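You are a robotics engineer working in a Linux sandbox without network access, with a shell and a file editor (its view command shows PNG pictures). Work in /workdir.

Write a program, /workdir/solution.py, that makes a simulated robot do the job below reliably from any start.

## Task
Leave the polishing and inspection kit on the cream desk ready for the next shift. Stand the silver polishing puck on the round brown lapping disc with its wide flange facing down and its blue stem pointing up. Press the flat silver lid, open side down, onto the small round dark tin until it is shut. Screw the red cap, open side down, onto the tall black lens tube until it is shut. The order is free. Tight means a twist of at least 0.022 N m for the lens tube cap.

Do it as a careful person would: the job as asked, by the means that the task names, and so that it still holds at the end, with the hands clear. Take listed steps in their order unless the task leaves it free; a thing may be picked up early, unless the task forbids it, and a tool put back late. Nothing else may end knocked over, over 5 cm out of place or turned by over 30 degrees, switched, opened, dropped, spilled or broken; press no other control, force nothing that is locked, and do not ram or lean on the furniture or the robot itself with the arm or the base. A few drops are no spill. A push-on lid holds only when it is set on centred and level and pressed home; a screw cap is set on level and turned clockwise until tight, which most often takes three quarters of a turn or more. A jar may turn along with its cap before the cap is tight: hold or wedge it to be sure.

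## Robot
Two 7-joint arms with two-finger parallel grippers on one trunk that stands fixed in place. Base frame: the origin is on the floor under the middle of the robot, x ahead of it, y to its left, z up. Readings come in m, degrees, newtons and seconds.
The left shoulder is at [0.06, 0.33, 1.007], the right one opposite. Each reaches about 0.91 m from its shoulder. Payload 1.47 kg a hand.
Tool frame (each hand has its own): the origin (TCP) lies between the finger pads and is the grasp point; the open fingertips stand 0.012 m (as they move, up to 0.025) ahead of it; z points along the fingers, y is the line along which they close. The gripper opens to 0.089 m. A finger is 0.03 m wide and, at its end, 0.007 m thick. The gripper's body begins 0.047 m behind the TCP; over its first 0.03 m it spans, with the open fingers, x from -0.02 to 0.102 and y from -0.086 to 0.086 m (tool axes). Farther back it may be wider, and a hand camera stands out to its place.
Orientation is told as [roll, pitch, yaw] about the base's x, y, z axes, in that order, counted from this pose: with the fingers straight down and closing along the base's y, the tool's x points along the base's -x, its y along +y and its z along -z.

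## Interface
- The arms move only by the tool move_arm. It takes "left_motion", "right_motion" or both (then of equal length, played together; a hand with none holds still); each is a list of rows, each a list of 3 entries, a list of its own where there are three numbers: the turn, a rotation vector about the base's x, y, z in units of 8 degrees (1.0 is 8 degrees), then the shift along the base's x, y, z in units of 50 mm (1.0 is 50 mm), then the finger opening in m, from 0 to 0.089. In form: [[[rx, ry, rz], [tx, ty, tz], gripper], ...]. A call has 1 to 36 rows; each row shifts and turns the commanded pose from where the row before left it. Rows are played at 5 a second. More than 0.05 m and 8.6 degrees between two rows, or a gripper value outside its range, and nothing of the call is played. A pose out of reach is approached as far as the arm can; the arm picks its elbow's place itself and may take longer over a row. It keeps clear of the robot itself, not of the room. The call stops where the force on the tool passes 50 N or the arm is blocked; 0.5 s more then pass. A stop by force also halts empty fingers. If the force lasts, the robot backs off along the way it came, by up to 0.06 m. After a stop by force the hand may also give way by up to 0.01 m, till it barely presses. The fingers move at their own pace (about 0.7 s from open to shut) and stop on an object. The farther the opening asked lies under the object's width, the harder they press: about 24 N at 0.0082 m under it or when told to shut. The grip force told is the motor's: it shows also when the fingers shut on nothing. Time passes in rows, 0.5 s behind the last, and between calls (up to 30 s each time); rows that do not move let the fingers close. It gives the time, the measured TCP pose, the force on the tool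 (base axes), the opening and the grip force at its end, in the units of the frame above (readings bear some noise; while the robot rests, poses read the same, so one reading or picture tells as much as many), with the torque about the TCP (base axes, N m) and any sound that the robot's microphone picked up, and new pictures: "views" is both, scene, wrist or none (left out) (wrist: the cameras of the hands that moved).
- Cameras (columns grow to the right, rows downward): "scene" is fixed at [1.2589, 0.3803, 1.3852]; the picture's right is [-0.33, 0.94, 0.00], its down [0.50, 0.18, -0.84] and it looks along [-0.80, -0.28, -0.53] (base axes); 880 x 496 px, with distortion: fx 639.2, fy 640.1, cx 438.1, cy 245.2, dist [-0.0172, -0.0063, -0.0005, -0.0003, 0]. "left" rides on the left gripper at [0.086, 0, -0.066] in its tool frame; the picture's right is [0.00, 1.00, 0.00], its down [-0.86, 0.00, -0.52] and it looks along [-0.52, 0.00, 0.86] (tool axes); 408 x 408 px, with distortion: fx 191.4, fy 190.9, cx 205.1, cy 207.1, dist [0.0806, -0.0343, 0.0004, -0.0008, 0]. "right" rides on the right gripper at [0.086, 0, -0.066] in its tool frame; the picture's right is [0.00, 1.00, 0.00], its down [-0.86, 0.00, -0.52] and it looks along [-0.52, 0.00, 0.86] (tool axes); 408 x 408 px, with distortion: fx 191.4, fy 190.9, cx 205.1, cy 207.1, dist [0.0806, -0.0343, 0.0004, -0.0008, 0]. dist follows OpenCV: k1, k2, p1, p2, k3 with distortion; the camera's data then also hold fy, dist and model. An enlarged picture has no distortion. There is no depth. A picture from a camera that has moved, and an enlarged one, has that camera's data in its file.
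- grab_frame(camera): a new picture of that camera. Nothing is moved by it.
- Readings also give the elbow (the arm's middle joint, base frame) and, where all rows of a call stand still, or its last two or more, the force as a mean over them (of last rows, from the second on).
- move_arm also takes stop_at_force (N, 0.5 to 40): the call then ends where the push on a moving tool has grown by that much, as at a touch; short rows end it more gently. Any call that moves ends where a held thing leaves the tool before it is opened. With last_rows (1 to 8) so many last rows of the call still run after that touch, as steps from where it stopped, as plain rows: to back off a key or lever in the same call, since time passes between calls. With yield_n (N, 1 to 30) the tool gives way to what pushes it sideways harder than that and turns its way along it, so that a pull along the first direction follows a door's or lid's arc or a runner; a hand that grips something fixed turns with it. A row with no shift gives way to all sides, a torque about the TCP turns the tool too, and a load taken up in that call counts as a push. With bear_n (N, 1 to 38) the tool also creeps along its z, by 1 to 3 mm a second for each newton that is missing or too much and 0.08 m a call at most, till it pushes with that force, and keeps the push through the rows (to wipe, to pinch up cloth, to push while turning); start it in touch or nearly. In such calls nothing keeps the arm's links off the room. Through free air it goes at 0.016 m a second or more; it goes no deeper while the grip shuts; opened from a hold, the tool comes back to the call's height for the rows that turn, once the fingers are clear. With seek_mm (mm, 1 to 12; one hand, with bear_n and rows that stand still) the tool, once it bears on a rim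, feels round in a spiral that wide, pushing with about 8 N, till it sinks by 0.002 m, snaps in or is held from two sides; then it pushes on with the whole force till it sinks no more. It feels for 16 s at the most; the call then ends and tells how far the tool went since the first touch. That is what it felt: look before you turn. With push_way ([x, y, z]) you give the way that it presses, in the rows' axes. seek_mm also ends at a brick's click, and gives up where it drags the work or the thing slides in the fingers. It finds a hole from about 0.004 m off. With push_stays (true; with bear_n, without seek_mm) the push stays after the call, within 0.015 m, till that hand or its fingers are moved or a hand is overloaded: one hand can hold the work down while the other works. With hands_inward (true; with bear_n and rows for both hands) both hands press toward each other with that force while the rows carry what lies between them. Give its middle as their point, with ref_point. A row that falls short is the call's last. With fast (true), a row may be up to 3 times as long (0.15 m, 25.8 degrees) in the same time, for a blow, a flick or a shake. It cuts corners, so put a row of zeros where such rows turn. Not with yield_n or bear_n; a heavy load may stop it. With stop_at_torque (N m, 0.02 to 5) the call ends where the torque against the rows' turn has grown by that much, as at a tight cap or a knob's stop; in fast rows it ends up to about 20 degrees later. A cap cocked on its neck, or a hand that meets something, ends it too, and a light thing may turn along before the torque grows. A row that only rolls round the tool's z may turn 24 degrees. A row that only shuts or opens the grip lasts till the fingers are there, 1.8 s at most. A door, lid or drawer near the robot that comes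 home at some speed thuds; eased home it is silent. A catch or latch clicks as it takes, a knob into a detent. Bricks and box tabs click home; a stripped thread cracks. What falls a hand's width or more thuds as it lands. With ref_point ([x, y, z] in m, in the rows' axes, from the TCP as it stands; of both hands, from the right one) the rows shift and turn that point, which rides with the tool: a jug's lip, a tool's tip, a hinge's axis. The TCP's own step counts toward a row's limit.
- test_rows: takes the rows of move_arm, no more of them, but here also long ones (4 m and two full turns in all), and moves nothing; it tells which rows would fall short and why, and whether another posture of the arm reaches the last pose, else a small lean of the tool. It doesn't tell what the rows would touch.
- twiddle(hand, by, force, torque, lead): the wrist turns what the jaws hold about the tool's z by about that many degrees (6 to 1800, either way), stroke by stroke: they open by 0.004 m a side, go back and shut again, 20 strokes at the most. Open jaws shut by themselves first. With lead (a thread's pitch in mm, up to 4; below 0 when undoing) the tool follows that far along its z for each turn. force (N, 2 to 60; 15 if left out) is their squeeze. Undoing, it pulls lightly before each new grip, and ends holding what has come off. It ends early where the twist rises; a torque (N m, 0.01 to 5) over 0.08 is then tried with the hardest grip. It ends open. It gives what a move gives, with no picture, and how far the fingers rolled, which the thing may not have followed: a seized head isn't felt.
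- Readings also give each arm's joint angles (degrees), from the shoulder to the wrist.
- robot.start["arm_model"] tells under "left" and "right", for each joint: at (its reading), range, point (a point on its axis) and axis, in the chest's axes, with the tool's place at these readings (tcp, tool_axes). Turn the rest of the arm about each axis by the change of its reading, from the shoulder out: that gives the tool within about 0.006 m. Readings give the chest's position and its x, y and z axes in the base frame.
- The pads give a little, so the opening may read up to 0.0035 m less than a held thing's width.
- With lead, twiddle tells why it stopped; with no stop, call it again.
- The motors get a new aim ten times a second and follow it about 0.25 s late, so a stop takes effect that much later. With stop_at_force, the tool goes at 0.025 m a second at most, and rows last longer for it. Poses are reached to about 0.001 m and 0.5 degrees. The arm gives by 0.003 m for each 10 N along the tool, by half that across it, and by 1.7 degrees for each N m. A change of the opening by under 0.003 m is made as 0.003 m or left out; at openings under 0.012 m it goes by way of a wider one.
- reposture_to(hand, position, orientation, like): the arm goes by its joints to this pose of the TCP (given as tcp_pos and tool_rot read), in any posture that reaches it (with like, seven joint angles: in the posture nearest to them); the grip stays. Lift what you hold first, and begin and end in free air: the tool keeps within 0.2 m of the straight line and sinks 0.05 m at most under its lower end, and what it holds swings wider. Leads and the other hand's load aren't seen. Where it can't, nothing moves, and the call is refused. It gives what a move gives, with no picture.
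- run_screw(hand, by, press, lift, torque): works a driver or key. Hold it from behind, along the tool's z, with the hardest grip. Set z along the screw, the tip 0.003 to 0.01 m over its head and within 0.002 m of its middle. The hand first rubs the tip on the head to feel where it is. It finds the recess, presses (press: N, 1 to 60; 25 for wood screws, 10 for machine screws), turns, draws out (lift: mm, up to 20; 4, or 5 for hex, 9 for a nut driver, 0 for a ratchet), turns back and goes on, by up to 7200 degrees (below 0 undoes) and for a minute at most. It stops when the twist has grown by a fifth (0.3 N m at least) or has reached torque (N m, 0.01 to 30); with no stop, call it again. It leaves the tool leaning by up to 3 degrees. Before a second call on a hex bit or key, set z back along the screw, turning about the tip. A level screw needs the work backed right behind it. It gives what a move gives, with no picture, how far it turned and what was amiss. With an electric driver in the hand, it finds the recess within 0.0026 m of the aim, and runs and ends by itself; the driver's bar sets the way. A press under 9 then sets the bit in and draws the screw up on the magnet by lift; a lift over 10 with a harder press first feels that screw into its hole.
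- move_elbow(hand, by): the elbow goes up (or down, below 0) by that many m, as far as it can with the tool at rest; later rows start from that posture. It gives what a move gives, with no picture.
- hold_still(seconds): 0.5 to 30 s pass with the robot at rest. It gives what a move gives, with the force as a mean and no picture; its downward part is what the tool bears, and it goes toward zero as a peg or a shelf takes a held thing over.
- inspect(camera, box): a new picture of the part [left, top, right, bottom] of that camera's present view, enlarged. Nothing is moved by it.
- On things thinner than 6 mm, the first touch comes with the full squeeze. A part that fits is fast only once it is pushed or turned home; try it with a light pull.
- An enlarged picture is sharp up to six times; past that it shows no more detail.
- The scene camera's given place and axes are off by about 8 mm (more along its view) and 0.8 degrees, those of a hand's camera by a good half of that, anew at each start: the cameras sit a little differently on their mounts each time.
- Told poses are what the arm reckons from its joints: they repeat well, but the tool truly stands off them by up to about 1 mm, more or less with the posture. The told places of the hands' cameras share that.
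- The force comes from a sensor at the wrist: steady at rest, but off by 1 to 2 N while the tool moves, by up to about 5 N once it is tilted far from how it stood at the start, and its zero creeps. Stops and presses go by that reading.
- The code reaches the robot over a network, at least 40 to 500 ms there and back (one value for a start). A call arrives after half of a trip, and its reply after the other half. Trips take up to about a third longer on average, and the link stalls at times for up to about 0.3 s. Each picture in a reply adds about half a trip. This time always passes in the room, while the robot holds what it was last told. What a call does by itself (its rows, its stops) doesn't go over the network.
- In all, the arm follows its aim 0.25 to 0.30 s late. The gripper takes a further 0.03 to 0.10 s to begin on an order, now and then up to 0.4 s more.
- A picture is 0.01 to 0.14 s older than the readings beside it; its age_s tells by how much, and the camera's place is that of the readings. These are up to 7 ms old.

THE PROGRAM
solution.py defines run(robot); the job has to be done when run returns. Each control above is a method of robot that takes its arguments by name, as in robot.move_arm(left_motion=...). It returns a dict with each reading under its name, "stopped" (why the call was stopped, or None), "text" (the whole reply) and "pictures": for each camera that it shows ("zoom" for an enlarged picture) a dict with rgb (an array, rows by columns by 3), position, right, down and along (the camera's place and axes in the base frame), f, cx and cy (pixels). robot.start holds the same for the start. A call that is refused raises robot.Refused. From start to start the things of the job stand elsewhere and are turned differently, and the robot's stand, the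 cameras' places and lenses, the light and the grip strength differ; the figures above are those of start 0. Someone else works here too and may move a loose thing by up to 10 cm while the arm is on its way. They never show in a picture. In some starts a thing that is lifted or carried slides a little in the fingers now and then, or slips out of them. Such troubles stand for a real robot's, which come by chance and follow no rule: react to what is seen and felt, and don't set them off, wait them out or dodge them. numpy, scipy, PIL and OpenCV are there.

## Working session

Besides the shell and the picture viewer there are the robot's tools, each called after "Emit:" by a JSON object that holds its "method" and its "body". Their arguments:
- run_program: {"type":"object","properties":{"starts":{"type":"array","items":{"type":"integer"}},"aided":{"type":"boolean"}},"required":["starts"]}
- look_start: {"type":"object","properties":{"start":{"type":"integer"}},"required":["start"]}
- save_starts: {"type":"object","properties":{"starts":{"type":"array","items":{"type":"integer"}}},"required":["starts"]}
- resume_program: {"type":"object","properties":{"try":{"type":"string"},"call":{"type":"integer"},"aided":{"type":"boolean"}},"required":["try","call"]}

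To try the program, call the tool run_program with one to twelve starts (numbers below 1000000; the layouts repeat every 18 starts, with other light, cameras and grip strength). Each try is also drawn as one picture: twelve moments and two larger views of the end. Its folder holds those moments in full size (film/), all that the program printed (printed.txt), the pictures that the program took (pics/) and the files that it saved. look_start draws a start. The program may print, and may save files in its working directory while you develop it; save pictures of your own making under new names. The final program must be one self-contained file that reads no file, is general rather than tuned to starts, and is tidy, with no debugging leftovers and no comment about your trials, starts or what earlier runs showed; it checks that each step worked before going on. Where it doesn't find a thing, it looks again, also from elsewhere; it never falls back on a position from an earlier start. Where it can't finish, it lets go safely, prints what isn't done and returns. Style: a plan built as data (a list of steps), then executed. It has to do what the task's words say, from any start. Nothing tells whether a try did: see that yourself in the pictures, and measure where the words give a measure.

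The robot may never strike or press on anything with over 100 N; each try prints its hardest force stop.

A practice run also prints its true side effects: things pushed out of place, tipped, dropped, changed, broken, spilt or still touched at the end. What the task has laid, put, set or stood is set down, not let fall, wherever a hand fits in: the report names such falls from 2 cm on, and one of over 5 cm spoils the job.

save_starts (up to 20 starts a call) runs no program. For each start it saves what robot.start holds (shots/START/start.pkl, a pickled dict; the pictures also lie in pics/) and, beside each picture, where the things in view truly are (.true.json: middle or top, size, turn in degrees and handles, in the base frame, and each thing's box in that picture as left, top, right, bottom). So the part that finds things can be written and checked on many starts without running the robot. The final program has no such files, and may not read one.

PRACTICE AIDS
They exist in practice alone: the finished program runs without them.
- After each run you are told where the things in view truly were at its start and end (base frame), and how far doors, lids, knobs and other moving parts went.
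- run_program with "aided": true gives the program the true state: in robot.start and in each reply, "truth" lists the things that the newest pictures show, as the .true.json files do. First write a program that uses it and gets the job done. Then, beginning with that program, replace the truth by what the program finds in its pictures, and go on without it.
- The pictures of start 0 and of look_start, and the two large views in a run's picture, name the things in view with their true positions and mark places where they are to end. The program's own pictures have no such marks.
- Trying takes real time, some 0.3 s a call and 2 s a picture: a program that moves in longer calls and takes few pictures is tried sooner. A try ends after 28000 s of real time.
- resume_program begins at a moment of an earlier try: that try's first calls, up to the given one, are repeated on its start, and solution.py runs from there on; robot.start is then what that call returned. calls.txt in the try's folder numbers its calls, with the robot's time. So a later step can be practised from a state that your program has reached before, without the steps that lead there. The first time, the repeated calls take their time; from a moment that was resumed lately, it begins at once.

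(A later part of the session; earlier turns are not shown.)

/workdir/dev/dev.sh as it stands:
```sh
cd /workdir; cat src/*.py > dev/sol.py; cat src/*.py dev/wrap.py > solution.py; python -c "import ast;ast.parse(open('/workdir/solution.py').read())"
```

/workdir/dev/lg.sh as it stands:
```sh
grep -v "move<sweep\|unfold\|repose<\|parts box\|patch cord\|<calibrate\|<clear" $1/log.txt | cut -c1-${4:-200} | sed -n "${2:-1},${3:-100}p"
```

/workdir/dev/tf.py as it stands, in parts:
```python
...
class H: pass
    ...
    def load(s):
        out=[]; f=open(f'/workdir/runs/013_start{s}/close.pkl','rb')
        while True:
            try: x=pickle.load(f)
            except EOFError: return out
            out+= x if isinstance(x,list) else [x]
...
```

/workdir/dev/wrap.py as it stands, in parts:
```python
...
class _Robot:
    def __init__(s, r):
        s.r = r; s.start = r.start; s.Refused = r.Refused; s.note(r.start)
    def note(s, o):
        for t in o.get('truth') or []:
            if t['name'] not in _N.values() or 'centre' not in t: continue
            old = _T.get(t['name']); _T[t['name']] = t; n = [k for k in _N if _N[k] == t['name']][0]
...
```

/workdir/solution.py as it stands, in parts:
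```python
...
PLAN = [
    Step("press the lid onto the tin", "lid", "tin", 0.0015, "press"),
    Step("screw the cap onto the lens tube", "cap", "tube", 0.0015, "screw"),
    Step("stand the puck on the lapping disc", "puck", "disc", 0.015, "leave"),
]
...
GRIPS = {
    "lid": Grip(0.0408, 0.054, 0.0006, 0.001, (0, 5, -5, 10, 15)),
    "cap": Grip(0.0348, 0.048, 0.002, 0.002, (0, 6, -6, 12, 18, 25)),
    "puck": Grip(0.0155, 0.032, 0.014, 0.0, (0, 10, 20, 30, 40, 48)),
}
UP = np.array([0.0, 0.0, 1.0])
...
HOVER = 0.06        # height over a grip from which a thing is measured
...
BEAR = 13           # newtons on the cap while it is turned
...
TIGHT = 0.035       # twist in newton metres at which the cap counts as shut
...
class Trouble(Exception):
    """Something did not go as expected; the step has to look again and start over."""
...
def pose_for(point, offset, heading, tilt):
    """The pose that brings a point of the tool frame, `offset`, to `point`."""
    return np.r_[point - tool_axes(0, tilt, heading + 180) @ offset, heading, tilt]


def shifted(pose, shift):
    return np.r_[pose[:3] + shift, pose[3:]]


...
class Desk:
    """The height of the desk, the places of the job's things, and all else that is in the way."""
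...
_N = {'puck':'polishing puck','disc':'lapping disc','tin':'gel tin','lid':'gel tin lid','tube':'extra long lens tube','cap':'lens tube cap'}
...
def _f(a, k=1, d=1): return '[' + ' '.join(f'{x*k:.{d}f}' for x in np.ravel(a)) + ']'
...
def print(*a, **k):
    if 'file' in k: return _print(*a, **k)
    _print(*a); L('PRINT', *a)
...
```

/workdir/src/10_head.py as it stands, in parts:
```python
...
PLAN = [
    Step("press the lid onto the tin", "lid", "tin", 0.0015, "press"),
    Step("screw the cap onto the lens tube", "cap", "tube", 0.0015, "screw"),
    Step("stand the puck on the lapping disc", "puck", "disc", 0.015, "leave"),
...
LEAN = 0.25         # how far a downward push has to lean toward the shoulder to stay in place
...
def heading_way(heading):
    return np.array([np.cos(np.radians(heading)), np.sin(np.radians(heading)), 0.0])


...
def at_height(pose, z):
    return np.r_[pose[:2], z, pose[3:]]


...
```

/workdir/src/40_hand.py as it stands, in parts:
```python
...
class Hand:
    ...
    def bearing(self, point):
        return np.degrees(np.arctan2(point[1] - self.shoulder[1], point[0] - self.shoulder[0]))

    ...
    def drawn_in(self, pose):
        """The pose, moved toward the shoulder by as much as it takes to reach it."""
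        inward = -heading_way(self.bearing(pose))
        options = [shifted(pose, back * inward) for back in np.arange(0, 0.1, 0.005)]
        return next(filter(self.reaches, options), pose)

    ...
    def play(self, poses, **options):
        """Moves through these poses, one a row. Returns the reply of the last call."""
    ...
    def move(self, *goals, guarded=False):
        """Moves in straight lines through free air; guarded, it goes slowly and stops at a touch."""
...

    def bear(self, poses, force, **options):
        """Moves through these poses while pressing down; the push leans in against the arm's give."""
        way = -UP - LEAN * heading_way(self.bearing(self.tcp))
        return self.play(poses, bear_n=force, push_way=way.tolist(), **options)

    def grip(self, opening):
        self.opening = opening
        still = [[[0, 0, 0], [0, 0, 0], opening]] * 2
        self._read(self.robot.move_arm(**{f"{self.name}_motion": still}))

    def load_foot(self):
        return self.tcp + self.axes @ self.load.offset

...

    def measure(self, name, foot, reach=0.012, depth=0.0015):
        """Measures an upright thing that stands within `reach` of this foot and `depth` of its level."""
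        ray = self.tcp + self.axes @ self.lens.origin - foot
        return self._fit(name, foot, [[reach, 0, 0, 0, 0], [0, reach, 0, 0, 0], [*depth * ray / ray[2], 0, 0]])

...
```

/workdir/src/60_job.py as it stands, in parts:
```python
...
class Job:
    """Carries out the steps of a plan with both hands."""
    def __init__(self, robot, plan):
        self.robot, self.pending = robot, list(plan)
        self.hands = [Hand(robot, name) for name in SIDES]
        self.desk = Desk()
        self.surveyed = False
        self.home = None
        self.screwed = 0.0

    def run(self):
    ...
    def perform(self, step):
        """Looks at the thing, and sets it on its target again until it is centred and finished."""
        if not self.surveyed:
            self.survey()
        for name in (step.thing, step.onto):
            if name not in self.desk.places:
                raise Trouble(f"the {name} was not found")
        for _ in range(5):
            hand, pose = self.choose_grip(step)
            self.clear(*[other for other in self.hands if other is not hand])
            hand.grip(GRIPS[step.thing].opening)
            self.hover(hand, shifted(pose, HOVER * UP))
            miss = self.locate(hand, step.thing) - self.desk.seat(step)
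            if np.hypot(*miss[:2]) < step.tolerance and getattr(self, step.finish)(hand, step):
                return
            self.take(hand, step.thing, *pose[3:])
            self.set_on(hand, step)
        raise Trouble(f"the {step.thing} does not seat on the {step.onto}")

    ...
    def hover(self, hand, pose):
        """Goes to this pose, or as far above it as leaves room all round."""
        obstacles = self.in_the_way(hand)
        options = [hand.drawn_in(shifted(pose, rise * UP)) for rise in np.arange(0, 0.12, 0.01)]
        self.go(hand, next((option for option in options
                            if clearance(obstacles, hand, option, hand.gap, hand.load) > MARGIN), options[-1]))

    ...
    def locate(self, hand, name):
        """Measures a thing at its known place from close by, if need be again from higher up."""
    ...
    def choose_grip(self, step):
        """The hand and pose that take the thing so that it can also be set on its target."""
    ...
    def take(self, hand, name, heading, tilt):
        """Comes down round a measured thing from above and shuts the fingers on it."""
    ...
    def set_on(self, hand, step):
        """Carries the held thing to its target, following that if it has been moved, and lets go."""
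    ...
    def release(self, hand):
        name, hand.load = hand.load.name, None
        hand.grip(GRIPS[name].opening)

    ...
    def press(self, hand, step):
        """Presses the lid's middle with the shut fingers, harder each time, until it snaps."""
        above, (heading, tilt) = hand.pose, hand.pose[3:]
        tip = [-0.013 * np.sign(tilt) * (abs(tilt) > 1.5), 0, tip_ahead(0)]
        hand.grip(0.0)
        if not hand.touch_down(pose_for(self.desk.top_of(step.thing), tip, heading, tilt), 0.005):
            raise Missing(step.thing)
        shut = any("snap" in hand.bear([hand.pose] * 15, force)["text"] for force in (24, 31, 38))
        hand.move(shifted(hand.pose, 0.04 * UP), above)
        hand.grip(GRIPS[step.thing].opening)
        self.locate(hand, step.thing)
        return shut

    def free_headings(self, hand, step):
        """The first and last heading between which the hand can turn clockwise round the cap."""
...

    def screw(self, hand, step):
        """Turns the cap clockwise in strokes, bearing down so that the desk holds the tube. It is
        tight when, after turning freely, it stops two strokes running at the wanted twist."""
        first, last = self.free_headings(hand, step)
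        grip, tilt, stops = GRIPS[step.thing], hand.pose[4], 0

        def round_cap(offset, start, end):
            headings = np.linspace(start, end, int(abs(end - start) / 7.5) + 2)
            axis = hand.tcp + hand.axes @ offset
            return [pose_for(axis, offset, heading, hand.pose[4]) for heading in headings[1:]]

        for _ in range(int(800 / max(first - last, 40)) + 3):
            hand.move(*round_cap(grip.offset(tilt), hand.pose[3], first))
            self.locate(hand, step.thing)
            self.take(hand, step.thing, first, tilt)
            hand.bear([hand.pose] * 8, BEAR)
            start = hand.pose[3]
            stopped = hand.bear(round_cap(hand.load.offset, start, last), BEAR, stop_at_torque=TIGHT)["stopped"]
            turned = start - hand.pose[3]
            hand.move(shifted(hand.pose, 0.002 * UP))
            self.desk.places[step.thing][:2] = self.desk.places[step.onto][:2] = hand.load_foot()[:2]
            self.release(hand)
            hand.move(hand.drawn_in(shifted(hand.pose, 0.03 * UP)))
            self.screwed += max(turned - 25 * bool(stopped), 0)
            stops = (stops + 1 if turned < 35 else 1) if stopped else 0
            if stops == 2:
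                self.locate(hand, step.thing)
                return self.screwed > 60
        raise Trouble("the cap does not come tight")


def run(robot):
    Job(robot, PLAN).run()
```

```bash
cd /workdir && sh dev/lg.sh runs/016_start1 1 300 250 | sed -n '26,200p' | grep -v "settle\|move<go\|move<take\|move<land\|grip<perform" | sed 's/ j3\/7 [-0-9]* / /; s/stopped in row/row/; s/(right hand): the//' | cut -c1-170; tail -1 runs/016_start1/log.txt
```

```text
   HELD lid [-0.3 -0.6 -0.7] tilt 0
   FIT 14 lid [586.45 -131.63 784.86] d [-1.6 -1.2 1.8] lean [0.6 0.2] sup 0.94 true [0.588, -0.131] 0.784 0
   FIT 15 tin [628.46 -114.87 751.62] d [-1.9 -0.5 0.8] lean [0.0 0.0] sup 0.93 true [0.629, -0.114] 0.75 0
124 209s r move<touch_down<land 2 5 [628.0 -114.2 800.6] [0.1 0.2 -159.5] F [-0.6 -0.6 -0.4] Tz 0.01 g 42.4 7 
126 214s r touch_down<land<set_on 20 3 [628.2 -115.7 792.0] [0.0 0.2 -159.0] F [-0.3 -0.4 0.6] Tz 0.01 g 42.4 6 row 14  force on the t
128 216s r touch_down<land<set_on 12 3 [628.4 -114.3 792.1] [0.0 0.2 -159.5] F [-0.2 -0.4 0.0] Tz 0.01 g 42.4 7 row 6  force on the to
129 218s r grip<release<set_on 2 [628.4 -114.3 792.0] [0.0 0.2 -159.5] F [-0.3 -0.4 -0.4] Tz 0.01 g 54.0 0.1 7 
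   GRIP lid right [20.7 0.0] bearing 21 room 8.0 0.8s
   FIT 16 lid [627.20 -115.45 768.65] d [-1.3 -0.6 0.8] lean [0.0 0.0] sup 0.97 true [0.628, -0.115] 0.767 0
133 224s r grip<press<perform 2 [628.5 -115.1 852.6] [-0.4 0.1 -159.0] F [-0.4 -0.5 -0.4] Tz 0.02 g 0.0 20.8 5 
134 226s r move<touch_down<press 11 5 [627.3 -115.1 801.8] [0.0 0.2 -159.9] F [-0.8 -0.8 0.2] Tz 0.02 g 0.0 7 
135 229s r touch_down<press<perform 14 3 [627.5 -115.2 796.9] [0.0 0.1 -159.9] F [-0.5 -0.5 -0.2] Tz 0.0 g 0.0 7 row 9  force on the to
136 233s r bear<<genexpr><press 15 24 [627.8 -114.6 795.5] [0.1 1.0 -159.9] F [-4.4 -2.3 25.2] Tz 0.02 g 0.0 7  heard: snap
137 234s r move<press<perform 3 [623.0 -117.8 832.7] [0.2 -0.8 -159.4] F [-0.5 -0.6 -0.6] Tz 0.01 g 0.0 6 
138 236s r grip<press<perform 2 [623.0 -117.9 832.5] [0.2 -0.8 -159.4] F [-0.5 -0.7 -0.6] Tz 0.01 g 54.0 0.1 6 
   FIT 17 lid [627.66 -115.90 767.47] d [0.5 -0.4 -0.4] lean [0.0 0.0] sup 0.96 true [0.628, -0.115] 0.766 0
PRINT done: press the lid onto the tin
   GRIP cap right [-1.8 0.0] bearing -2 room 40.0 0.9s
   FIT 18 cap [626.44 -350.87 751.56] d [-0.9 -3.2 0.7] lean [0.0 0.0] sup 1.00 true [0.627, -0.35] 0.75 0
147 255s r move<touch_down<take 12 5 [626.2 -350.6 778.6] [0.3 0.3 178.2] F [-0.6 -0.2 -0.4] Tz 0.01 g 48.0 0 
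149 259s r touch_down<take<perform 13 3 [626.9 -350.9 773.2] [0.0 -0.3 178.2] F [-0.3 -0.5 0.0] Tz 0.0 g 48.0 -1 row 11  force on the t
153 264s r grip<take<perform 2 [626.3 -351.6 776.8] [-0.3 0.1 178.2] F [-0.2 -0.2 0.3] Tz 0.01 g 34.8 28.0 -1 
   HELD cap [1.1 -0.4 -0.5] tilt 0
   FIT 19 cap [484.92 -171.03 874.39] d [-0.9 -1.0 2.4] lean [3.8 1.4] sup 0.98 true [0.487, -0.17] 0.873 0
   FIT 20 tube [529.46 -153.85 752.23] d [1.5 1.1 1.4] lean [0.0 0.0] sup 1.00 true [0.53, -0.153] 0.75 0
158 272s r move<touch_down<land 2 5 [528.1 -154.2 891.6] [0.0 0.0 -159.4] F [-0.5 -0.4 -0.1] Tz 0.01 g 34.8 2 
160 278s r touch_down<land<set_on 26 3 [530.2 -153.8 878.9] [0.0 0.0 -159.4] F [-0.3 0.0 0.3] Tz 0.0 g 34.8 2 row 23  force on the t
162 282s r touch_down<land<set_on 12 3 [529.1 -153.8 879.2] [-0.1 0.5 -159.9] F [-0.2 -0.3 0.5] Tz 0.01 g 34.8 2 row 8  force on the to
163 283s r grip<release<set_on 2 [529.1 -153.8 879.2] [-0.1 0.5 -159.9] F [-0.4 -0.4 -0.1] Tz 0.0 g 47.6 0.1 2 
   GRIP cap right [20.6 0.0] bearing 21 room 10.7 1.1s
   FIT 21 cap [530.87 -154.22 854.35] d [1.4 -0.4 1.5] lean [0.0 0.0] sup 0.91 true [0.531, -0.154] 0.852 0
167 292s r move<screw<perform 21 [529.5 -154.3 939.0] [0.2 -0.4 -4.2] F [-0.4 -0.3 -0.1] Tz 0.01 g 47.6 -153 
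   FIT 22 cap [529.60 -154.44 854.35] d [-1.3 -0.2 1.5] lean [0.0 0.0] sup 1.00 true [0.531, -0.154] 0.852 0
171 298s r grip<take<screw 2 [529.6 -154.5 876.7] [0.2 -0.3 -4.8] F [-0.3 -0.4 0.2] Tz 0.01 g 34.5 28.1 -151 
   HELD cap [-1.8 0.1 -0.3] tilt 0
172 300s r bear<screw<perform 8 13 [530.0 -153.7 876.6] [-0.1 -0.8 -4.8] F [-2.4 -0.1 13.5] Tz -0.01 g 34.5 -150 
173 310s r bear<screw<perform 36 13 0.035 [530.5 -154.8 875.1] [-0.5 -0.3 90.1] F [-0.2 -1.1 13.8] Tz 0.01 g 34.5 109 
174 312s r bear<screw<perform 6 13 0.035 [530.1 -154.4 874.8] [-0.3 -0.8 45.9] F [-1.1 -0.9 12.5] Tz 0.01 g 34.5 152 
175 313s r move<screw<perform 1 [530.1 -154.5 874.8] [-0.2 -0.8 45.9] F [0.7 -0.4 9.4] Tz 0.02 g 34.5 152 
176 314s r grip<release<screw 2 [529.7 -154.7 874.9] [-0.1 -0.8 45.9] F [-0.2 -0.3 -0.1] Tz 0.01 g 47.6 0.1 152 
177 315s r move<screw<perform 1 [527.2 -155.5 897.0] [0.5 -0.4 45.9] F [-0.8 -0.5 -0.3] Tz 0.01 g 47.6 152 
178 323s r move<screw<perform 36 [527.0 -155.0 897.7] [-0.1 -0.4 -48.7] F [-0.4 -0.3 -0.1] Tz 0.01 g 47.6 -109 
179 325s r move<screw<perform 6 [527.2 -155.2 897.6] [-0.1 -0.5 -4.4] F [-0.5 -0.5 0.1] Tz 0.01 g 47.6 -152 
   FIT 23 cap [529.42 -154.27 852.81] d [-0.9 0.1 -0.0] lean [0.0 0.0] sup 0.98 true [0.531, -0.154] 0.851 0
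183 329s r grip<take<screw 2 [529.8 -154.8 876.9] [0.3 -0.1 -4.5] F [-0.6 -0.5 0.2] Tz 0.01 g 34.8 28.0 -152 
   HELD cap [-2.0 0.3 -1.2] tilt 0
184 331s r bear<screw<perform 8 13 [530.3 -153.5 876.7] [-0.2 -0.4 -4.4] F [-3.4 0.2 15.5] Tz 0.0 g 34.8 -152 
185 334s r bear<screw<perform 36 13 0.035 [530.5 -153.3 876.5] [0.1 -0.5 -54.3] F [-0.8 -0.2 0.0] Tz 0.01 g 34.8 -103 row 8  torque grew by 
186 335s r move<screw<perform 1 [530.1 -153.4 878.6] [0.2 -0.5 -54.4] F [-0.6 -0.3 -0.9] Tz 0.0 g 34.8 -103 
187 337s r grip<release<screw 2 [530.3 -153.3 878.7] [0.2 -0.5 -54.4] F [-0.6 -0.2 -0.1] Tz 0.01 g 47.6 0.0 -103 
188 338s r move<screw<perform 1 [530.0 -153.4 907.9] [-0.1 -0.4 -54.3] F [-0.1 -0.5 -0.3] Tz 0.02 g 47.6 -103 
189 340s r move<screw<perform 7 [530.8 -153.7 907.9] [-0.1 -0.5 -4.5] F [-0.5 -0.2 -0.2] Tz 0.01 g 47.6 -152 
   FIT 24 cap [530.00 -154.74 852.30] d [-0.0 -1.6 -0.6] lean [0.0 0.0] sup 1.00 true [0.532, -0.154] 0.85 0
196 347s r grip<take<screw 2 [530.1 -154.6 876.7] [0.1 0.1 -4.5] F [-0.2 -0.4 -0.2] Tz 0.01 g 34.8 27.8 -152 
   HELD cap [-1.5 0.3 -2.2] tilt 0
197 350s r bear<screw<perform 8 13 [530.4 -153.5 876.5] [-0.1 -0.5 -4.5] F [-1.8 -0.5 14.2] Tz -0.01 g 34.8 -152 
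198 351s r bear<screw<perform 36 13 0.035 [530.5 -153.5 876.6] [-0.1 -0.4 -6.0] F [-0.7 -0.5 0.3] Tz 0.01 g 34.8 -150 row 2  torque grew by 
199 352s r move<screw<perform 1 [530.4 -153.5 878.3] [0.0 -0.5 -6.0] F [-0.6 -0.5 -0.8] Tz 0.01 g 34.8 -150 
200 353s r grip<release<screw 2 [530.5 -153.4 878.5] [0.0 -0.5 -6.0] F [-0.5 -0.5 -0.4] Tz 0.01 g 47.6 0.1 -150 
201 354s r move<screw<perform 1 [530.4 -154.1 909.0] [0.0 -0.5 -6.1] F [-0.2 -0.5 -0.5] Tz 0.0 g 47.6 -151 
   FIT 25 cap [530.44 -154.04 852.01] d [-0.1 -0.5 -0.8] lean [0.0 0.0] sup 0.99 true [0.532, -0.153] 0.85 0
PRINT done: screw the cap onto the lens tube
   GRIP puck left [-14.3 10.0] bearing -14 room 40.0 0.8s
   FIT 26 puck [783.69 143.67 751.42] d [2.4 -3.1 0.6] lean [0.0 0.0] sup 0.92 true [0.784, 0.145] 0.75 0
211 377s l grip<take<perform 2 [787.4 143.0 790.3] [-0.1 9.8 165.8] F [-0.5 0.3 1.6] Tz 0.0 g 15.6 28.3 0 
   HELD puck [0.8 0.3 -0.9] tilt 0
   FIT 27 disc [599.93 132.94 751.90] d [0.4 -0.4 1.0] lean [0.0 0.0] sup 0.96 true [0.6, 0.134] 0.75 0
215 383s l move<touch_down<land 2 5 [603.6 131.5 828.0] [0.2 9.5 160.2] F [-0.8 0.3 -0.5] Tz 0.0 g 15.6 1 
216 391s l touch_down<land<set_on 36 3 [603.6 131.5 802.2] [-0.3 9.8 160.1] F [-0.4 0.6 -0.4] Tz 0.0 g 15.6 1 
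217 395s l touch_down<land<set_on 20 3 [603.9 131.6 794.3] [-0.2 9.8 160.1] F [-0.5 0.6 -0.1] Tz 0.0 g 15.6 1 row 17 (left hand): the force on the to
218 396s l grip<release<set_on 2 [603.9 131.6 794.3] [-0.2 9.8 160.1] F [-0.8 0.6 0.0] Tz 0.0 g 31.6 0.1 1 
   GRIP puck left [-20.1 0.0] bearing -20 room 35.5 1.1s
   FIT 28 puck [600.40 131.83 754.94] d [0.5 -1.1 0.1] lean [0.0 0.0] sup 0.85 true [0.601, 0.133] 0.754 0
PRINT done: stand the puck on the lapping disc
real 835 cpu 46
real 835 cpu 46
```

View /workdir/runs/016_start1/film.png

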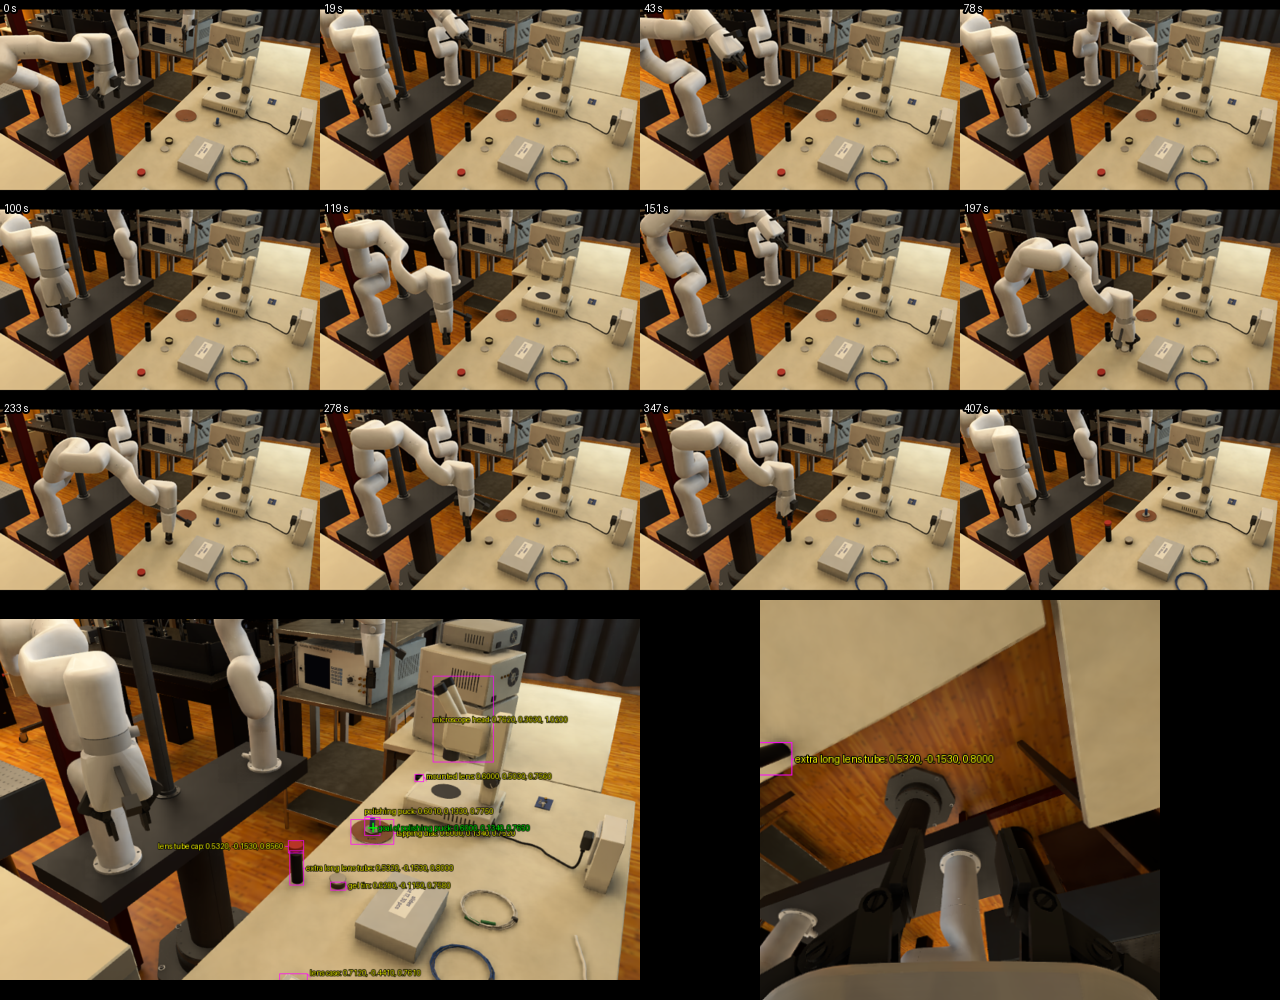

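```bash
cd /workdir && cat > dev/ed.py <<'E'
def sub(path, *pairs):
    path='/workdir/'+path; s=open(path).read()
    for a,b in pairs:
        assert s.count(a)==1, (path,a,s.count(a))
        s=s.replace(a,b)
    open(path,'w').write(s)
def span(path,a,b,new):
    path='/workdir/'+path; s=open(path).read(); i=s.index(a); j=s.index(b,i) if b else len(s)
    open(path,'w').write(s[:i]+new+s[j:])
E
grep MOUNT runs/016_start1/log.txt; grep -h "torque grew" runs/016_start1/calls.txt | cut -c1-250; python - <<'E'
import sys; sys.path.insert(0,'dev')
from ed import *
span('src/60_job.py','    def screw(','def run(robot)','''    def screw(self, hand, step):
        """Turns the cap clockwise in strokes, bearing down so that the desk holds the tube. The cap
        is shut when it has run freely on the thread and then takes the wanted twist."""
        first, last = self.free_headings(hand, step)
        offset, tilt, run = GRIPS[step.thing].offset(hand.pose[4]), hand.pose[4], 0
        for _ in range(int(800 / max(first - last, 40)) + 3):
            hand.move(*hand.round_about(offset, first))
            self.locate(hand, step.thing)
            self.take(hand, step.thing, first, tilt)
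            hand.bear([hand.pose] * 8, BEAR)
            stopped = hand.bear(hand.round_about(hand.load.offset, last), BEAR, stop_at_torque=TIGHT)["stopped"]
            run += first - hand.pose[3]
            if run > 90:
                self.engaged.add(step.thing)
            tight = stopped and hand.pose[3] > last + 15 and hand.try_twist(15) >= TIGHT
            hand.move(shifted(hand.pose, 0.002 * UP))
            self.desk.places[step.thing][:2] = self.desk.places[step.onto][:2] = hand.load_foot()[:2]
            self.release(hand)
            hand.move(hand.drawn_in(shifted(hand.pose, 0.04 * UP)))
            if tight:
                self.locate(hand, step.thing)
                return step.thing in self.engaged
        raise Trouble("the cap does not come tight")


''')
sub('src/60_job.py',("        self.screwed = 0.0\n","        self.engaged = set()\n"),
('''            if np.hypot(*miss[:2]) < step.tolerance and getattr(self, step.finish)(hand, step):
''','''            centred = np.hypot(*miss[:2]) < step.tolerance or step.thing in self.engaged
            if centred and getattr(self, step.finish)(hand, step):
'''))
sub('src/40_hand.py',('''    def grip(self, opening):''','''    def round_about(self, offset, heading):
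        """The poses that turn the hand to this heading about the upright through a point of the tool."""
        headings = np.linspace(self.pose[3], heading, int(abs(heading - self.pose[3]) / 7.5) + 2)
        return [pose_for(self.tcp + self.axes @ offset, offset, each, self.pose[4]) for each in headings[1:]]

    def try_twist(self, angle):
        """Turns the held thing clockwise under a push. Returns the twist that it resists with."""
        def twist():
            return (self.torque + np.cross(self.tcp - self.load_foot(), self.force))[2]

        self.bear([self.pose] * 8, BEAR)
        before = twist()
        self.bear(self.round_about(self.load.offset, self.pose[3] - angle), BEAR)
        return twist() - before

    def grip(self, opening):'''),("reach=0.012, depth=0.0015","reach=0.012, depth=0.002"))
E
sh dev/dev.sh; cat >> solution.py <<'E'
def _run(robot):
    job = Job(robot, PLAN); hand = job.hands[1]; d = job.desk
    hand.mount = np.array([0.0002, 0, -0.0057, -0.36, 0.30, 0.23]); d.height = 0.751; job.surveyed = True
    d.places = {k: np.array([*v, 0.751]) for k, v in dict(lid=(0.636, -0.171), tin=(0.6285, -0.115), tube=(0.5295, -0.154), cap=(0.6264, -0.351)).items()}
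    seat = Desk.seat
    for step, offs in ((PLAN[0], (8, 6, 5, 4, 3, 2)), (PLAN[1], (6, 5, 4, 3, 2))):
        for off in offs:
            Desk.seat = lambda s, st: seat(s, st) + [0, off / 1000, 0]
            try:
                for k in range(2):
                    hand, pose = job.choose_grip(step); hand.grip(GRIPS[step.thing].opening); job.hover(hand, shifted(pose, HOVER * UP)); job.locate(hand, step.thing)
                    if k == 0: job.take(hand, step.thing, *pose[3:]); job.set_on(hand, step)
                miss = d.places[step.thing] - d.places[step.onto]
                ok = getattr(job, step.finish)(hand, step)
                print(step.thing, off, 'miss', _f(miss[:2], 1000), ok, 'after', _T[_N[step.thing]]['centre'], _T[_N[step.onto]]['centre'])
                if ok: break
            except Trouble as e: print(step.thing, off, e); break
E
```

```text
   MOUNT left disc [-2.7 -1.2 -2.5] [0.07 0.16 -0.15] foot [599.97 132.91 751.79]
   MOUNT right cap [0.2 -0.1 -5.3] [-0.33 0.36 -0.00] foot [626.31 -350.95 750.85]
```

Emit:
{"method": "resume_program", "body": {"try": "runs/016_start1", "call": 114, "aided": true}}

```text
start 1: the program crashed; ended at 193 s after 0 calls; force stops 0; side effects: none; picture: runs/017_start1/film.png
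truly, at the start (base frame, m): polishing puck middle [0.784, 0.145, 0.771], turned -16.0 degrees; lapping disc middle [0.6, 0.134, 0.752], turned 26.0 degrees; gel tin middle [0.629, -0.114, 0.758], turned -2.0 degrees; extra long lens tube middle [0.53, -0.153, 0.8], turned 148.0 degrees; lens tube cap middle [0.627, -0.35, 0.756], turned -90.0 degrees; gel tin lid middle [0.637, -0.17, 0.752], turned -90.0 degrees; spare lamp supply current dial middle [0.444, 0.863, 0.848], turned to 0.0 degrees (shut 0.0, open 180.0); mounted lens middle [0.6, 0.503, 0.756], turned -90.0 degrees; spare amplifier middle [0.62, 0.89, 1.03], turned -108.0 degrees; stereo microscope power button middle [0.633, 0.433, 0.778], slid to -0.0 (shut 0.0, open 0.002); lens case middle [0.712, -0.441, 0.761], turned -90.0 degrees; microscope head middle [0.762, 0.363, 1.02], slid to 0.0238 (shut 0.0, open 0.024)
truly, at the end (base frame, m): polishing puck middle [0.784, 0.145, 0.771], turned -16.0 degrees; lapping disc middle [0.6, 0.134, 0.752], turned 26.0 degrees; gel tin middle [0.629, -0.114, 0.758], turned -2.0 degrees; extra long lens tube middle [0.53, -0.153, 0.8], turned 148.0 degrees; gel tin lid middle [0.637, -0.17, 0.752], turned -90.0 degrees; parts box middle [0.817, -0.15, 0.775], turned -90.0 degrees; lens tube cap middle [0.627, -0.35, 0.756], turned -90.0 degrees; lens case middle [0.712, -0.441, 0.761], turned -90.0 degrees; tied patch cord middle [0.975, -0.214, 0.755], turned -90.0 degrees; mounted lens middle [0.6, 0.503, 0.756], turned -90.0 degrees; tied patch cord middle [0.975, -0.014, 0.755], turned -95.0 degrees; stereo microscope power button middle [0.633, 0.433, 0.778], slid to -0.0 (shut 0.0, open 0.002); microscope head middle [0.762, 0.363, 1.02],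 slid to 0.0238 (shut 0.0, open 0.024); spare lamp supply current dial middle [0.444, 0.863, 0.848], turned to 0.0 degrees (shut 0.0, open 180.0)
truly, parts that move: spare lamp supply current dial turns from 0 (shut) to 180 (open) degrees: 0 at the start, 0 to 0 on the way, 0 at the end; stereo microscope power button slides from 0 (shut) to 2 (open) mm: -0 at the start, -0 to -0 on the way, -0 at the end; microscope head slides from 0 (shut) to 24 (open) mm: 23.8 at the start, 23.8 to 23.8 on the way, 23.8 at the end; microscope focus knob turns from 0 (shut) to 300 (open) degrees: 297.5 at the start, 297.5 to 297.5 on the way, 297.5 at the end
Traceback (most recent call last):
  File "solution.py", line 1190, in run
    t = _tm.time(); _run(_Robot(robot)); L('real', round(_tm.time() - t), 'cpu', round(_tm.process_time()))
                    ~~~~^^^^^^^^^^^^^^^
  File "solution.py", line 1192, in _run
    job = Job(robot, PLAN); hand = job.hands[1]; d = job.desk
  File "solution.py", line 816, in __init__
    self.hands = [Hand(robot, name) for name in SIDES]
                  ~~~~^^^^^^^^^^^^^
  File "solution.py", line 1174, in _h
    def _h(s, *a): _hi(s, *a); _HANDS.append(s)
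                   ~~~^^^^^^^
  File "solution.py", line 530, in __init__
    self.lens = View(robot.start["pictures"][name], self)
                     ~~~~~~~~~~~~~~~~~~~~~~~^^^^^^
KeyError: 'left'
```

```bash
cd /workdir && python - <<'E'
import sys; sys.path.insert(0,'dev')
from ed import *
for p in ('dev/wrap.py','solution.py'):
    sub(p,("s.Refused = r.Refused; s.note(r.start)\n","""s.Refused = r.Refused; s.note(r.start)
        if not {'left', 'right'} <= set(r.start.get('pictures') or {}):
            s.start = dict(r.hold_still(seconds=0.5), pictures={c: r.grab_frame(camera=c)['pictures'][c] for c in ('left', 'right')})
"""))
sub('solution.py',("[0.0002, 0, -0.0057, -0.36, 0.30, 0.23]","[0.0002, -0.0001, -0.0053, -0.33, 0.36, 0.0]"))
E
```

```text
(no output)
```

Emit:
{"method": "resume_program", "body": {"try": "runs/016_start1", "call": 114, "aided": true}}

```text
start 1: the program ran to its end; ended at 602 s after 238 calls; force stops 1, the hardest at 50 N; side effects: none; picture: runs/018_start1/film.png
truly, at the start (base frame, m): polishing puck middle [0.784, 0.145, 0.771], turned -16.0 degrees; lapping disc middle [0.6, 0.134, 0.752], turned 26.0 degrees; gel tin middle [0.629, -0.114, 0.758], turned -2.0 degrees; extra long lens tube middle [0.53, -0.153, 0.8], turned 148.0 degrees; lens tube cap middle [0.627, -0.35, 0.756], turned -90.0 degrees; gel tin lid middle [0.637, -0.17, 0.752], turned -90.0 degrees; spare lamp supply current dial middle [0.444, 0.863, 0.848], turned to 0.0 degrees (shut 0.0, open 180.0); mounted lens middle [0.6, 0.503, 0.756], turned -90.0 degrees; spare amplifier middle [0.62, 0.89, 1.03], turned -108.0 degrees; stereo microscope power button middle [0.633, 0.433, 0.778], slid to -0.0 (shut 0.0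, open 0.002); lens case middle [0.712, -0.441, 0.761], turned -90.0 degrees; microscope head middle [0.762, 0.363, 1.02], slid to 0.0238 (shut 0.0, open 0.024)
truly, at the end (base frame, m): polishing puck middle [0.784, 0.145, 0.771], turned -16.0 degrees; lapping disc middle [0.6, 0.134, 0.752], turned 26.0 degrees; gel tin middle [0.601, -0.122, 0.758], turned -2.0 degrees; extra long lens tube middle [0.531, -0.152, 0.8], turned 111.0 degrees; lens tube cap middle [0.531, -0.152, 0.856], turned -113.0 degrees; gel tin lid middle [0.602, -0.119, 0.768], turned 6.0 degrees; parts box middle [0.817, -0.15, 0.775], turned -90.0 degrees; lens case middle [0.712, -0.441, 0.761], turned -90.0 degrees; mounted lens middle [0.6, 0.503, 0.756], turned -90.0 degrees; stereo microscope power button middle [0.633, 0.433, 0.778], slid to -0.0 (shut 0.0, open 0.002); microscope head middle [0.762, 0.363, 1.02], slid to 0.0238 (shut 0.0, open 0.024)
truly, parts that move: spare lamp supply current dial turns from 0 (shut) to 180 (open) degrees: 0 at the start, 0 to 0 on the way, 0 at the end; stereo microscope power button slides from 0 (shut) to 2 (open) mm: -0 at the start, -0 to -0 on the way, -0 at the end; microscope head slides from 0 (shut) to 24 (open) mm: 23.8 at the start, 23.8 to 23.8 on the way, 23.8 at the end
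lid 8 miss [2.4 8.5] False after [0.624, -0.108, 0.768] [0.619, -0.117, 0.758]
lid 6 miss [0.1 5.2] False after [0.615, -0.111, 0.768] [0.615, -0.116, 0.758]
lid 5 miss [0.3 4.6] False after [0.61, -0.115, 0.768] [0.608, -0.119, 0.758]
lid 4 miss [2.4 4.7] False after [0.605, -0.116, 0.768] [0.601, -0.122, 0.758]
lid 3 miss [0.8 1.8] True after [0.602, -0.119, 0.768] [0.601, -0.122, 0.758]
cap 6 miss [1.8 5.7] False after [0.538, -0.151, 0.856] [0.53, -0.153, 0.8]
cap 5 miss [0.6 4.2] True after [0.531, -0.152, 0.856] [0.531, -0.152, 0.8]
```

```bash
cd /workdir && grep "bear<\|PRINT\|passed its" runs/018_start1/log.txt | sed 's/ j3\/7 [-0-9]* / /; s/stopped in row/row/; s/(right hand): the//; s/<<genexpr>//' | cut -c1-150 | sed -n '1,4p;13,60p'
```

```text
25 239s r bear<press 15 24 [632.4 -106.3 794.8] [0.2 1.1 -158.5] F [-2.5 -1.6 25.4] Tz 0.01 g 0.0 6 
26 242s r bear<press 15 31 [633.5 -105.6 795.0] [0.3 1.6 -158.5] F [-2.3 -2.2 32.5] Tz 0.02 g 0.0 6 
27 246s r bear<press 15 38 [634.4 -105.4 794.8] [0.2 2.0 -158.5] F [-1.8 -1.8 39.7] Tz 0.02 g 0.0 6 
PRINT lid 8 miss [2.4 8.5] False after [0.624, -0.108, 0.768] [0.619, -0.117, 0.758]
114 392s r bear<press 15 24 [611.1 -115.6 795.3] [-0.1 0.5 -158.6] F [-3.7 -1.7 25.0] Tz 0.0 g 0.0 5 
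115 395s r bear<press 15 31 [612.0 -115.2 795.1] [0.1 0.7 -158.6] F [-5.1 -2.1 33.2] Tz -0.01 g 0.0 5 
116 399s r bear<press 15 38 [612.9 -114.8 795.0] [0.2 1.1 -158.6] F [-3.6 -2.0 40.1] Tz 0.01 g 0.0 5 
PRINT lid 4 miss [2.4 4.7] False after [0.605, -0.116, 0.768] [0.601, -0.122, 0.758]
142 441s r bear<press 15 24 [601.8 -120.7 795.6] [0.0 0.9 -159.2] F [-0.9 -0.4 0.7] Tz 0.01 g 0.0 5 row 5  force on the to heard: snap
PRINT lid 3 miss [0.8 1.8] True after [0.602, -0.119, 0.768] [0.601, -0.122, 0.758]
173 494s r bear<screw<_run 8 13 [530.2 -148.8 876.7] [0.0 -0.1 -3.8] F [-2.3 -1.7 14.7] Tz 0.01 g 34.5 -151 
174 495s r bear<screw<_run 36 13 0.035 [530.6 -148.6 876.7] [0.2 -0.5 -5.2] F [-0.9 -0.5 0.0] Tz 0.0 g 34.5 -149 row 2  torque grew by 
175 497s r bear<try_twist<screw 8 13 [531.0 -148.3 876.6] [0.0 -0.7 -5.2] F [-2.6 -0.5 13.4] Tz 0.01 g 34.5 -149 
176 498s r bear<try_twist<screw 3 13 [532.2 -147.6 876.8] [0.2 -1.0 -20.0] F [-0.2 -0.3 14.1] Tz 0.04 g 34.5 -134 
185 510s r bear<screw<_run 8 13 [532.0 -149.0 877.3] [0.2 -0.6 -3.5] F [-2.2 -1.4 13.1] Tz 0.0 g 34.5 -151 
186 511s r bear<screw<_run 36 13 0.035 [533.7 -149.0 877.5] [0.2 -0.7 -7.7] F [-0.9 -0.5 -0.4] Tz 0.0 g 34.5 -147 row 2  torque grew by 
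187 514s r bear<try_twist<screw 8 13 [533.9 -148.9 877.4] [0.1 -1.2 -7.6] F [-2.6 -0.1 14.7] Tz -0.02 g 34.5 -147 
188 515s r bear<try_twist<screw 3 13 [535.0 -150.2 877.1] [0.0 -1.3 -22.6] F [0.1 -2.3 13.8] Tz 0.04 g 34.5 -132 
PRINT cap 6 miss [1.8 5.7] False after [0.538, -0.151, 0.856] [0.53, -0.153, 0.8]
216 560s r bear<screw<_run 8 13 [528.4 -149.5 878.0] [0.1 -0.7 -3.9] F [-2.0 -1.8 14.1] Tz 0.01 g 34.8 -151 
217 570s r bear<screw<_run 36 13 0.035 [528.5 -151.3 875.9] [-0.4 -0.3 90.1] F [-1.5 -3.5 13.8] Tz 0.02 g 34.5 109 
218 572s r bear<screw<_run 6 13 0.035 [528.5 -150.9 875.4] [-0.4 -0.4 46.1] F [-2.9 -3.3 15.7] Tz 0.02 g 34.5 153 
228 592s r bear<screw<_run 8 13 [527.9 -151.3 876.7] [0.0 -0.5 -4.2] F [-2.6 -0.4 13.4] Tz 0.0 g 34.8 -152 
229 594s r bear<screw<_run 36 13 0.035 [528.0 -151.3 876.4] [0.3 -0.2 -49.1] F [-1.2 -0.7 0.3] Tz 0.0 g 34.8 -108 row 7  torque grew by 
230 596s r bear<try_twist<screw 8 13 [528.4 -149.9 876.1] [0.1 -0.5 -49.1] F [-2.7 -0.4 13.5] Tz -0.02 g 34.8 -108 
231 598s r bear<try_twist<screw 3 13 [529.8 -150.8 875.9] [0.4 -0.6 -63.7] F [-0.5 -1.8 13.9] Tz 0.06 g 34.8 -94 
PRINT cap 5 miss [0.6 4.2] True after [0.531, -0.152, 0.856] [0.531, -0.152, 0.8]
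```

```bash
cd /workdir && python - <<'E'
import sys; sys.path.insert(0,'dev')
from ed import *
sub('src/60_job.py',
('''hand.bear([hand.pose] * 15, force)["text"] for force in (24, 31, 38))
        hand.move(shifted(hand.pose, 0.04 * UP), above)
''','''hand.bear([hand.pose] * 10, force)["text"] for force in (10, 18, 25, 32, 38))
        hand.move(shifted(hand.pose, -0.03 * hand.push_way()))
        hand.move(at_height(hand.pose, above))
'''),("above, (heading, tilt) = hand.pose, hand.pose[3:]","above, heading, tilt = hand.pose[2:]"),
("            hand.move(shifted(hand.pose, 0.002 * UP))\n","            hand.move(shifted(hand.pose, -(0.001 if stopped and not tight else 0.006) * hand.push_way()))\n"))
sub('src/40_hand.py',('''    def bear(self, poses, force, **options):
        """Moves through these poses while pressing down; the push leans in against the arm's give."""
        way = -UP - LEAN * heading_way(self.bearing(self.tcp))
        return self.play(poses, bear_n=force, push_way=way.tolist(), **options)
''','''    def push_way(self):
        """Down, and a little toward the shoulder, because the arm gives outward under a push."""
        return -UP - LEAN * heading_way(self.bearing(self.tcp))

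    def bear(self, poses, force, **options):
        """Moves through these poses while pressing down."""
        return self.play(poses, bear_n=force, push_way=self.push_way().tolist(), **options)
'''))
sub('src/10_head.py',('"tin", 0.0015','"tin", 0.0016'),('"tube", 0.0015','"tube", 0.002'))
sub('src/60_job.py',("            hand.move(shifted(hand.pose, -(0.001 if stopped and not tight else 0.006) * hand.push_way()))\n","            hand.ease_off()\n"))
sub('src/40_hand.py',('''    def round_about(''','''    def ease_off(self):
        """Takes back what is left of a push."""
        self.move(shifted(self.pose, -0.0005 * max(self.force[2], 1) * self.push_way()))

    def round_about('''))
E
sh dev/dev.sh; cat > dev/sm.sh <<'E'
for r in "$@"; do echo "== $r"; grep "PRINT\|HELD\|TRUTH\|MOUNT\|GRIP\|^real\|passed its\|left the tool\|heard: th\|sup 0.[0-7]\|try_twist<screw 3" $r/log.txt | sed 's/ j3\/7 [-0-9]* / /; s/stopped in row/row/; s/^   //; s/ bearing.* room/ room/; s/PRINT done: \([a-z]*\).*/DONE \1/; s/.*bear<try_twist.*Tz/TWIST/; s/ tilt 0$//; s/ [0-9.]*s$//; s/ foot \[.* \([0-9.]*\)\]/ z\1/' | cut -c1-150 | tr '\n' '|' ; echo; done
E
```

```text
(no output)
```

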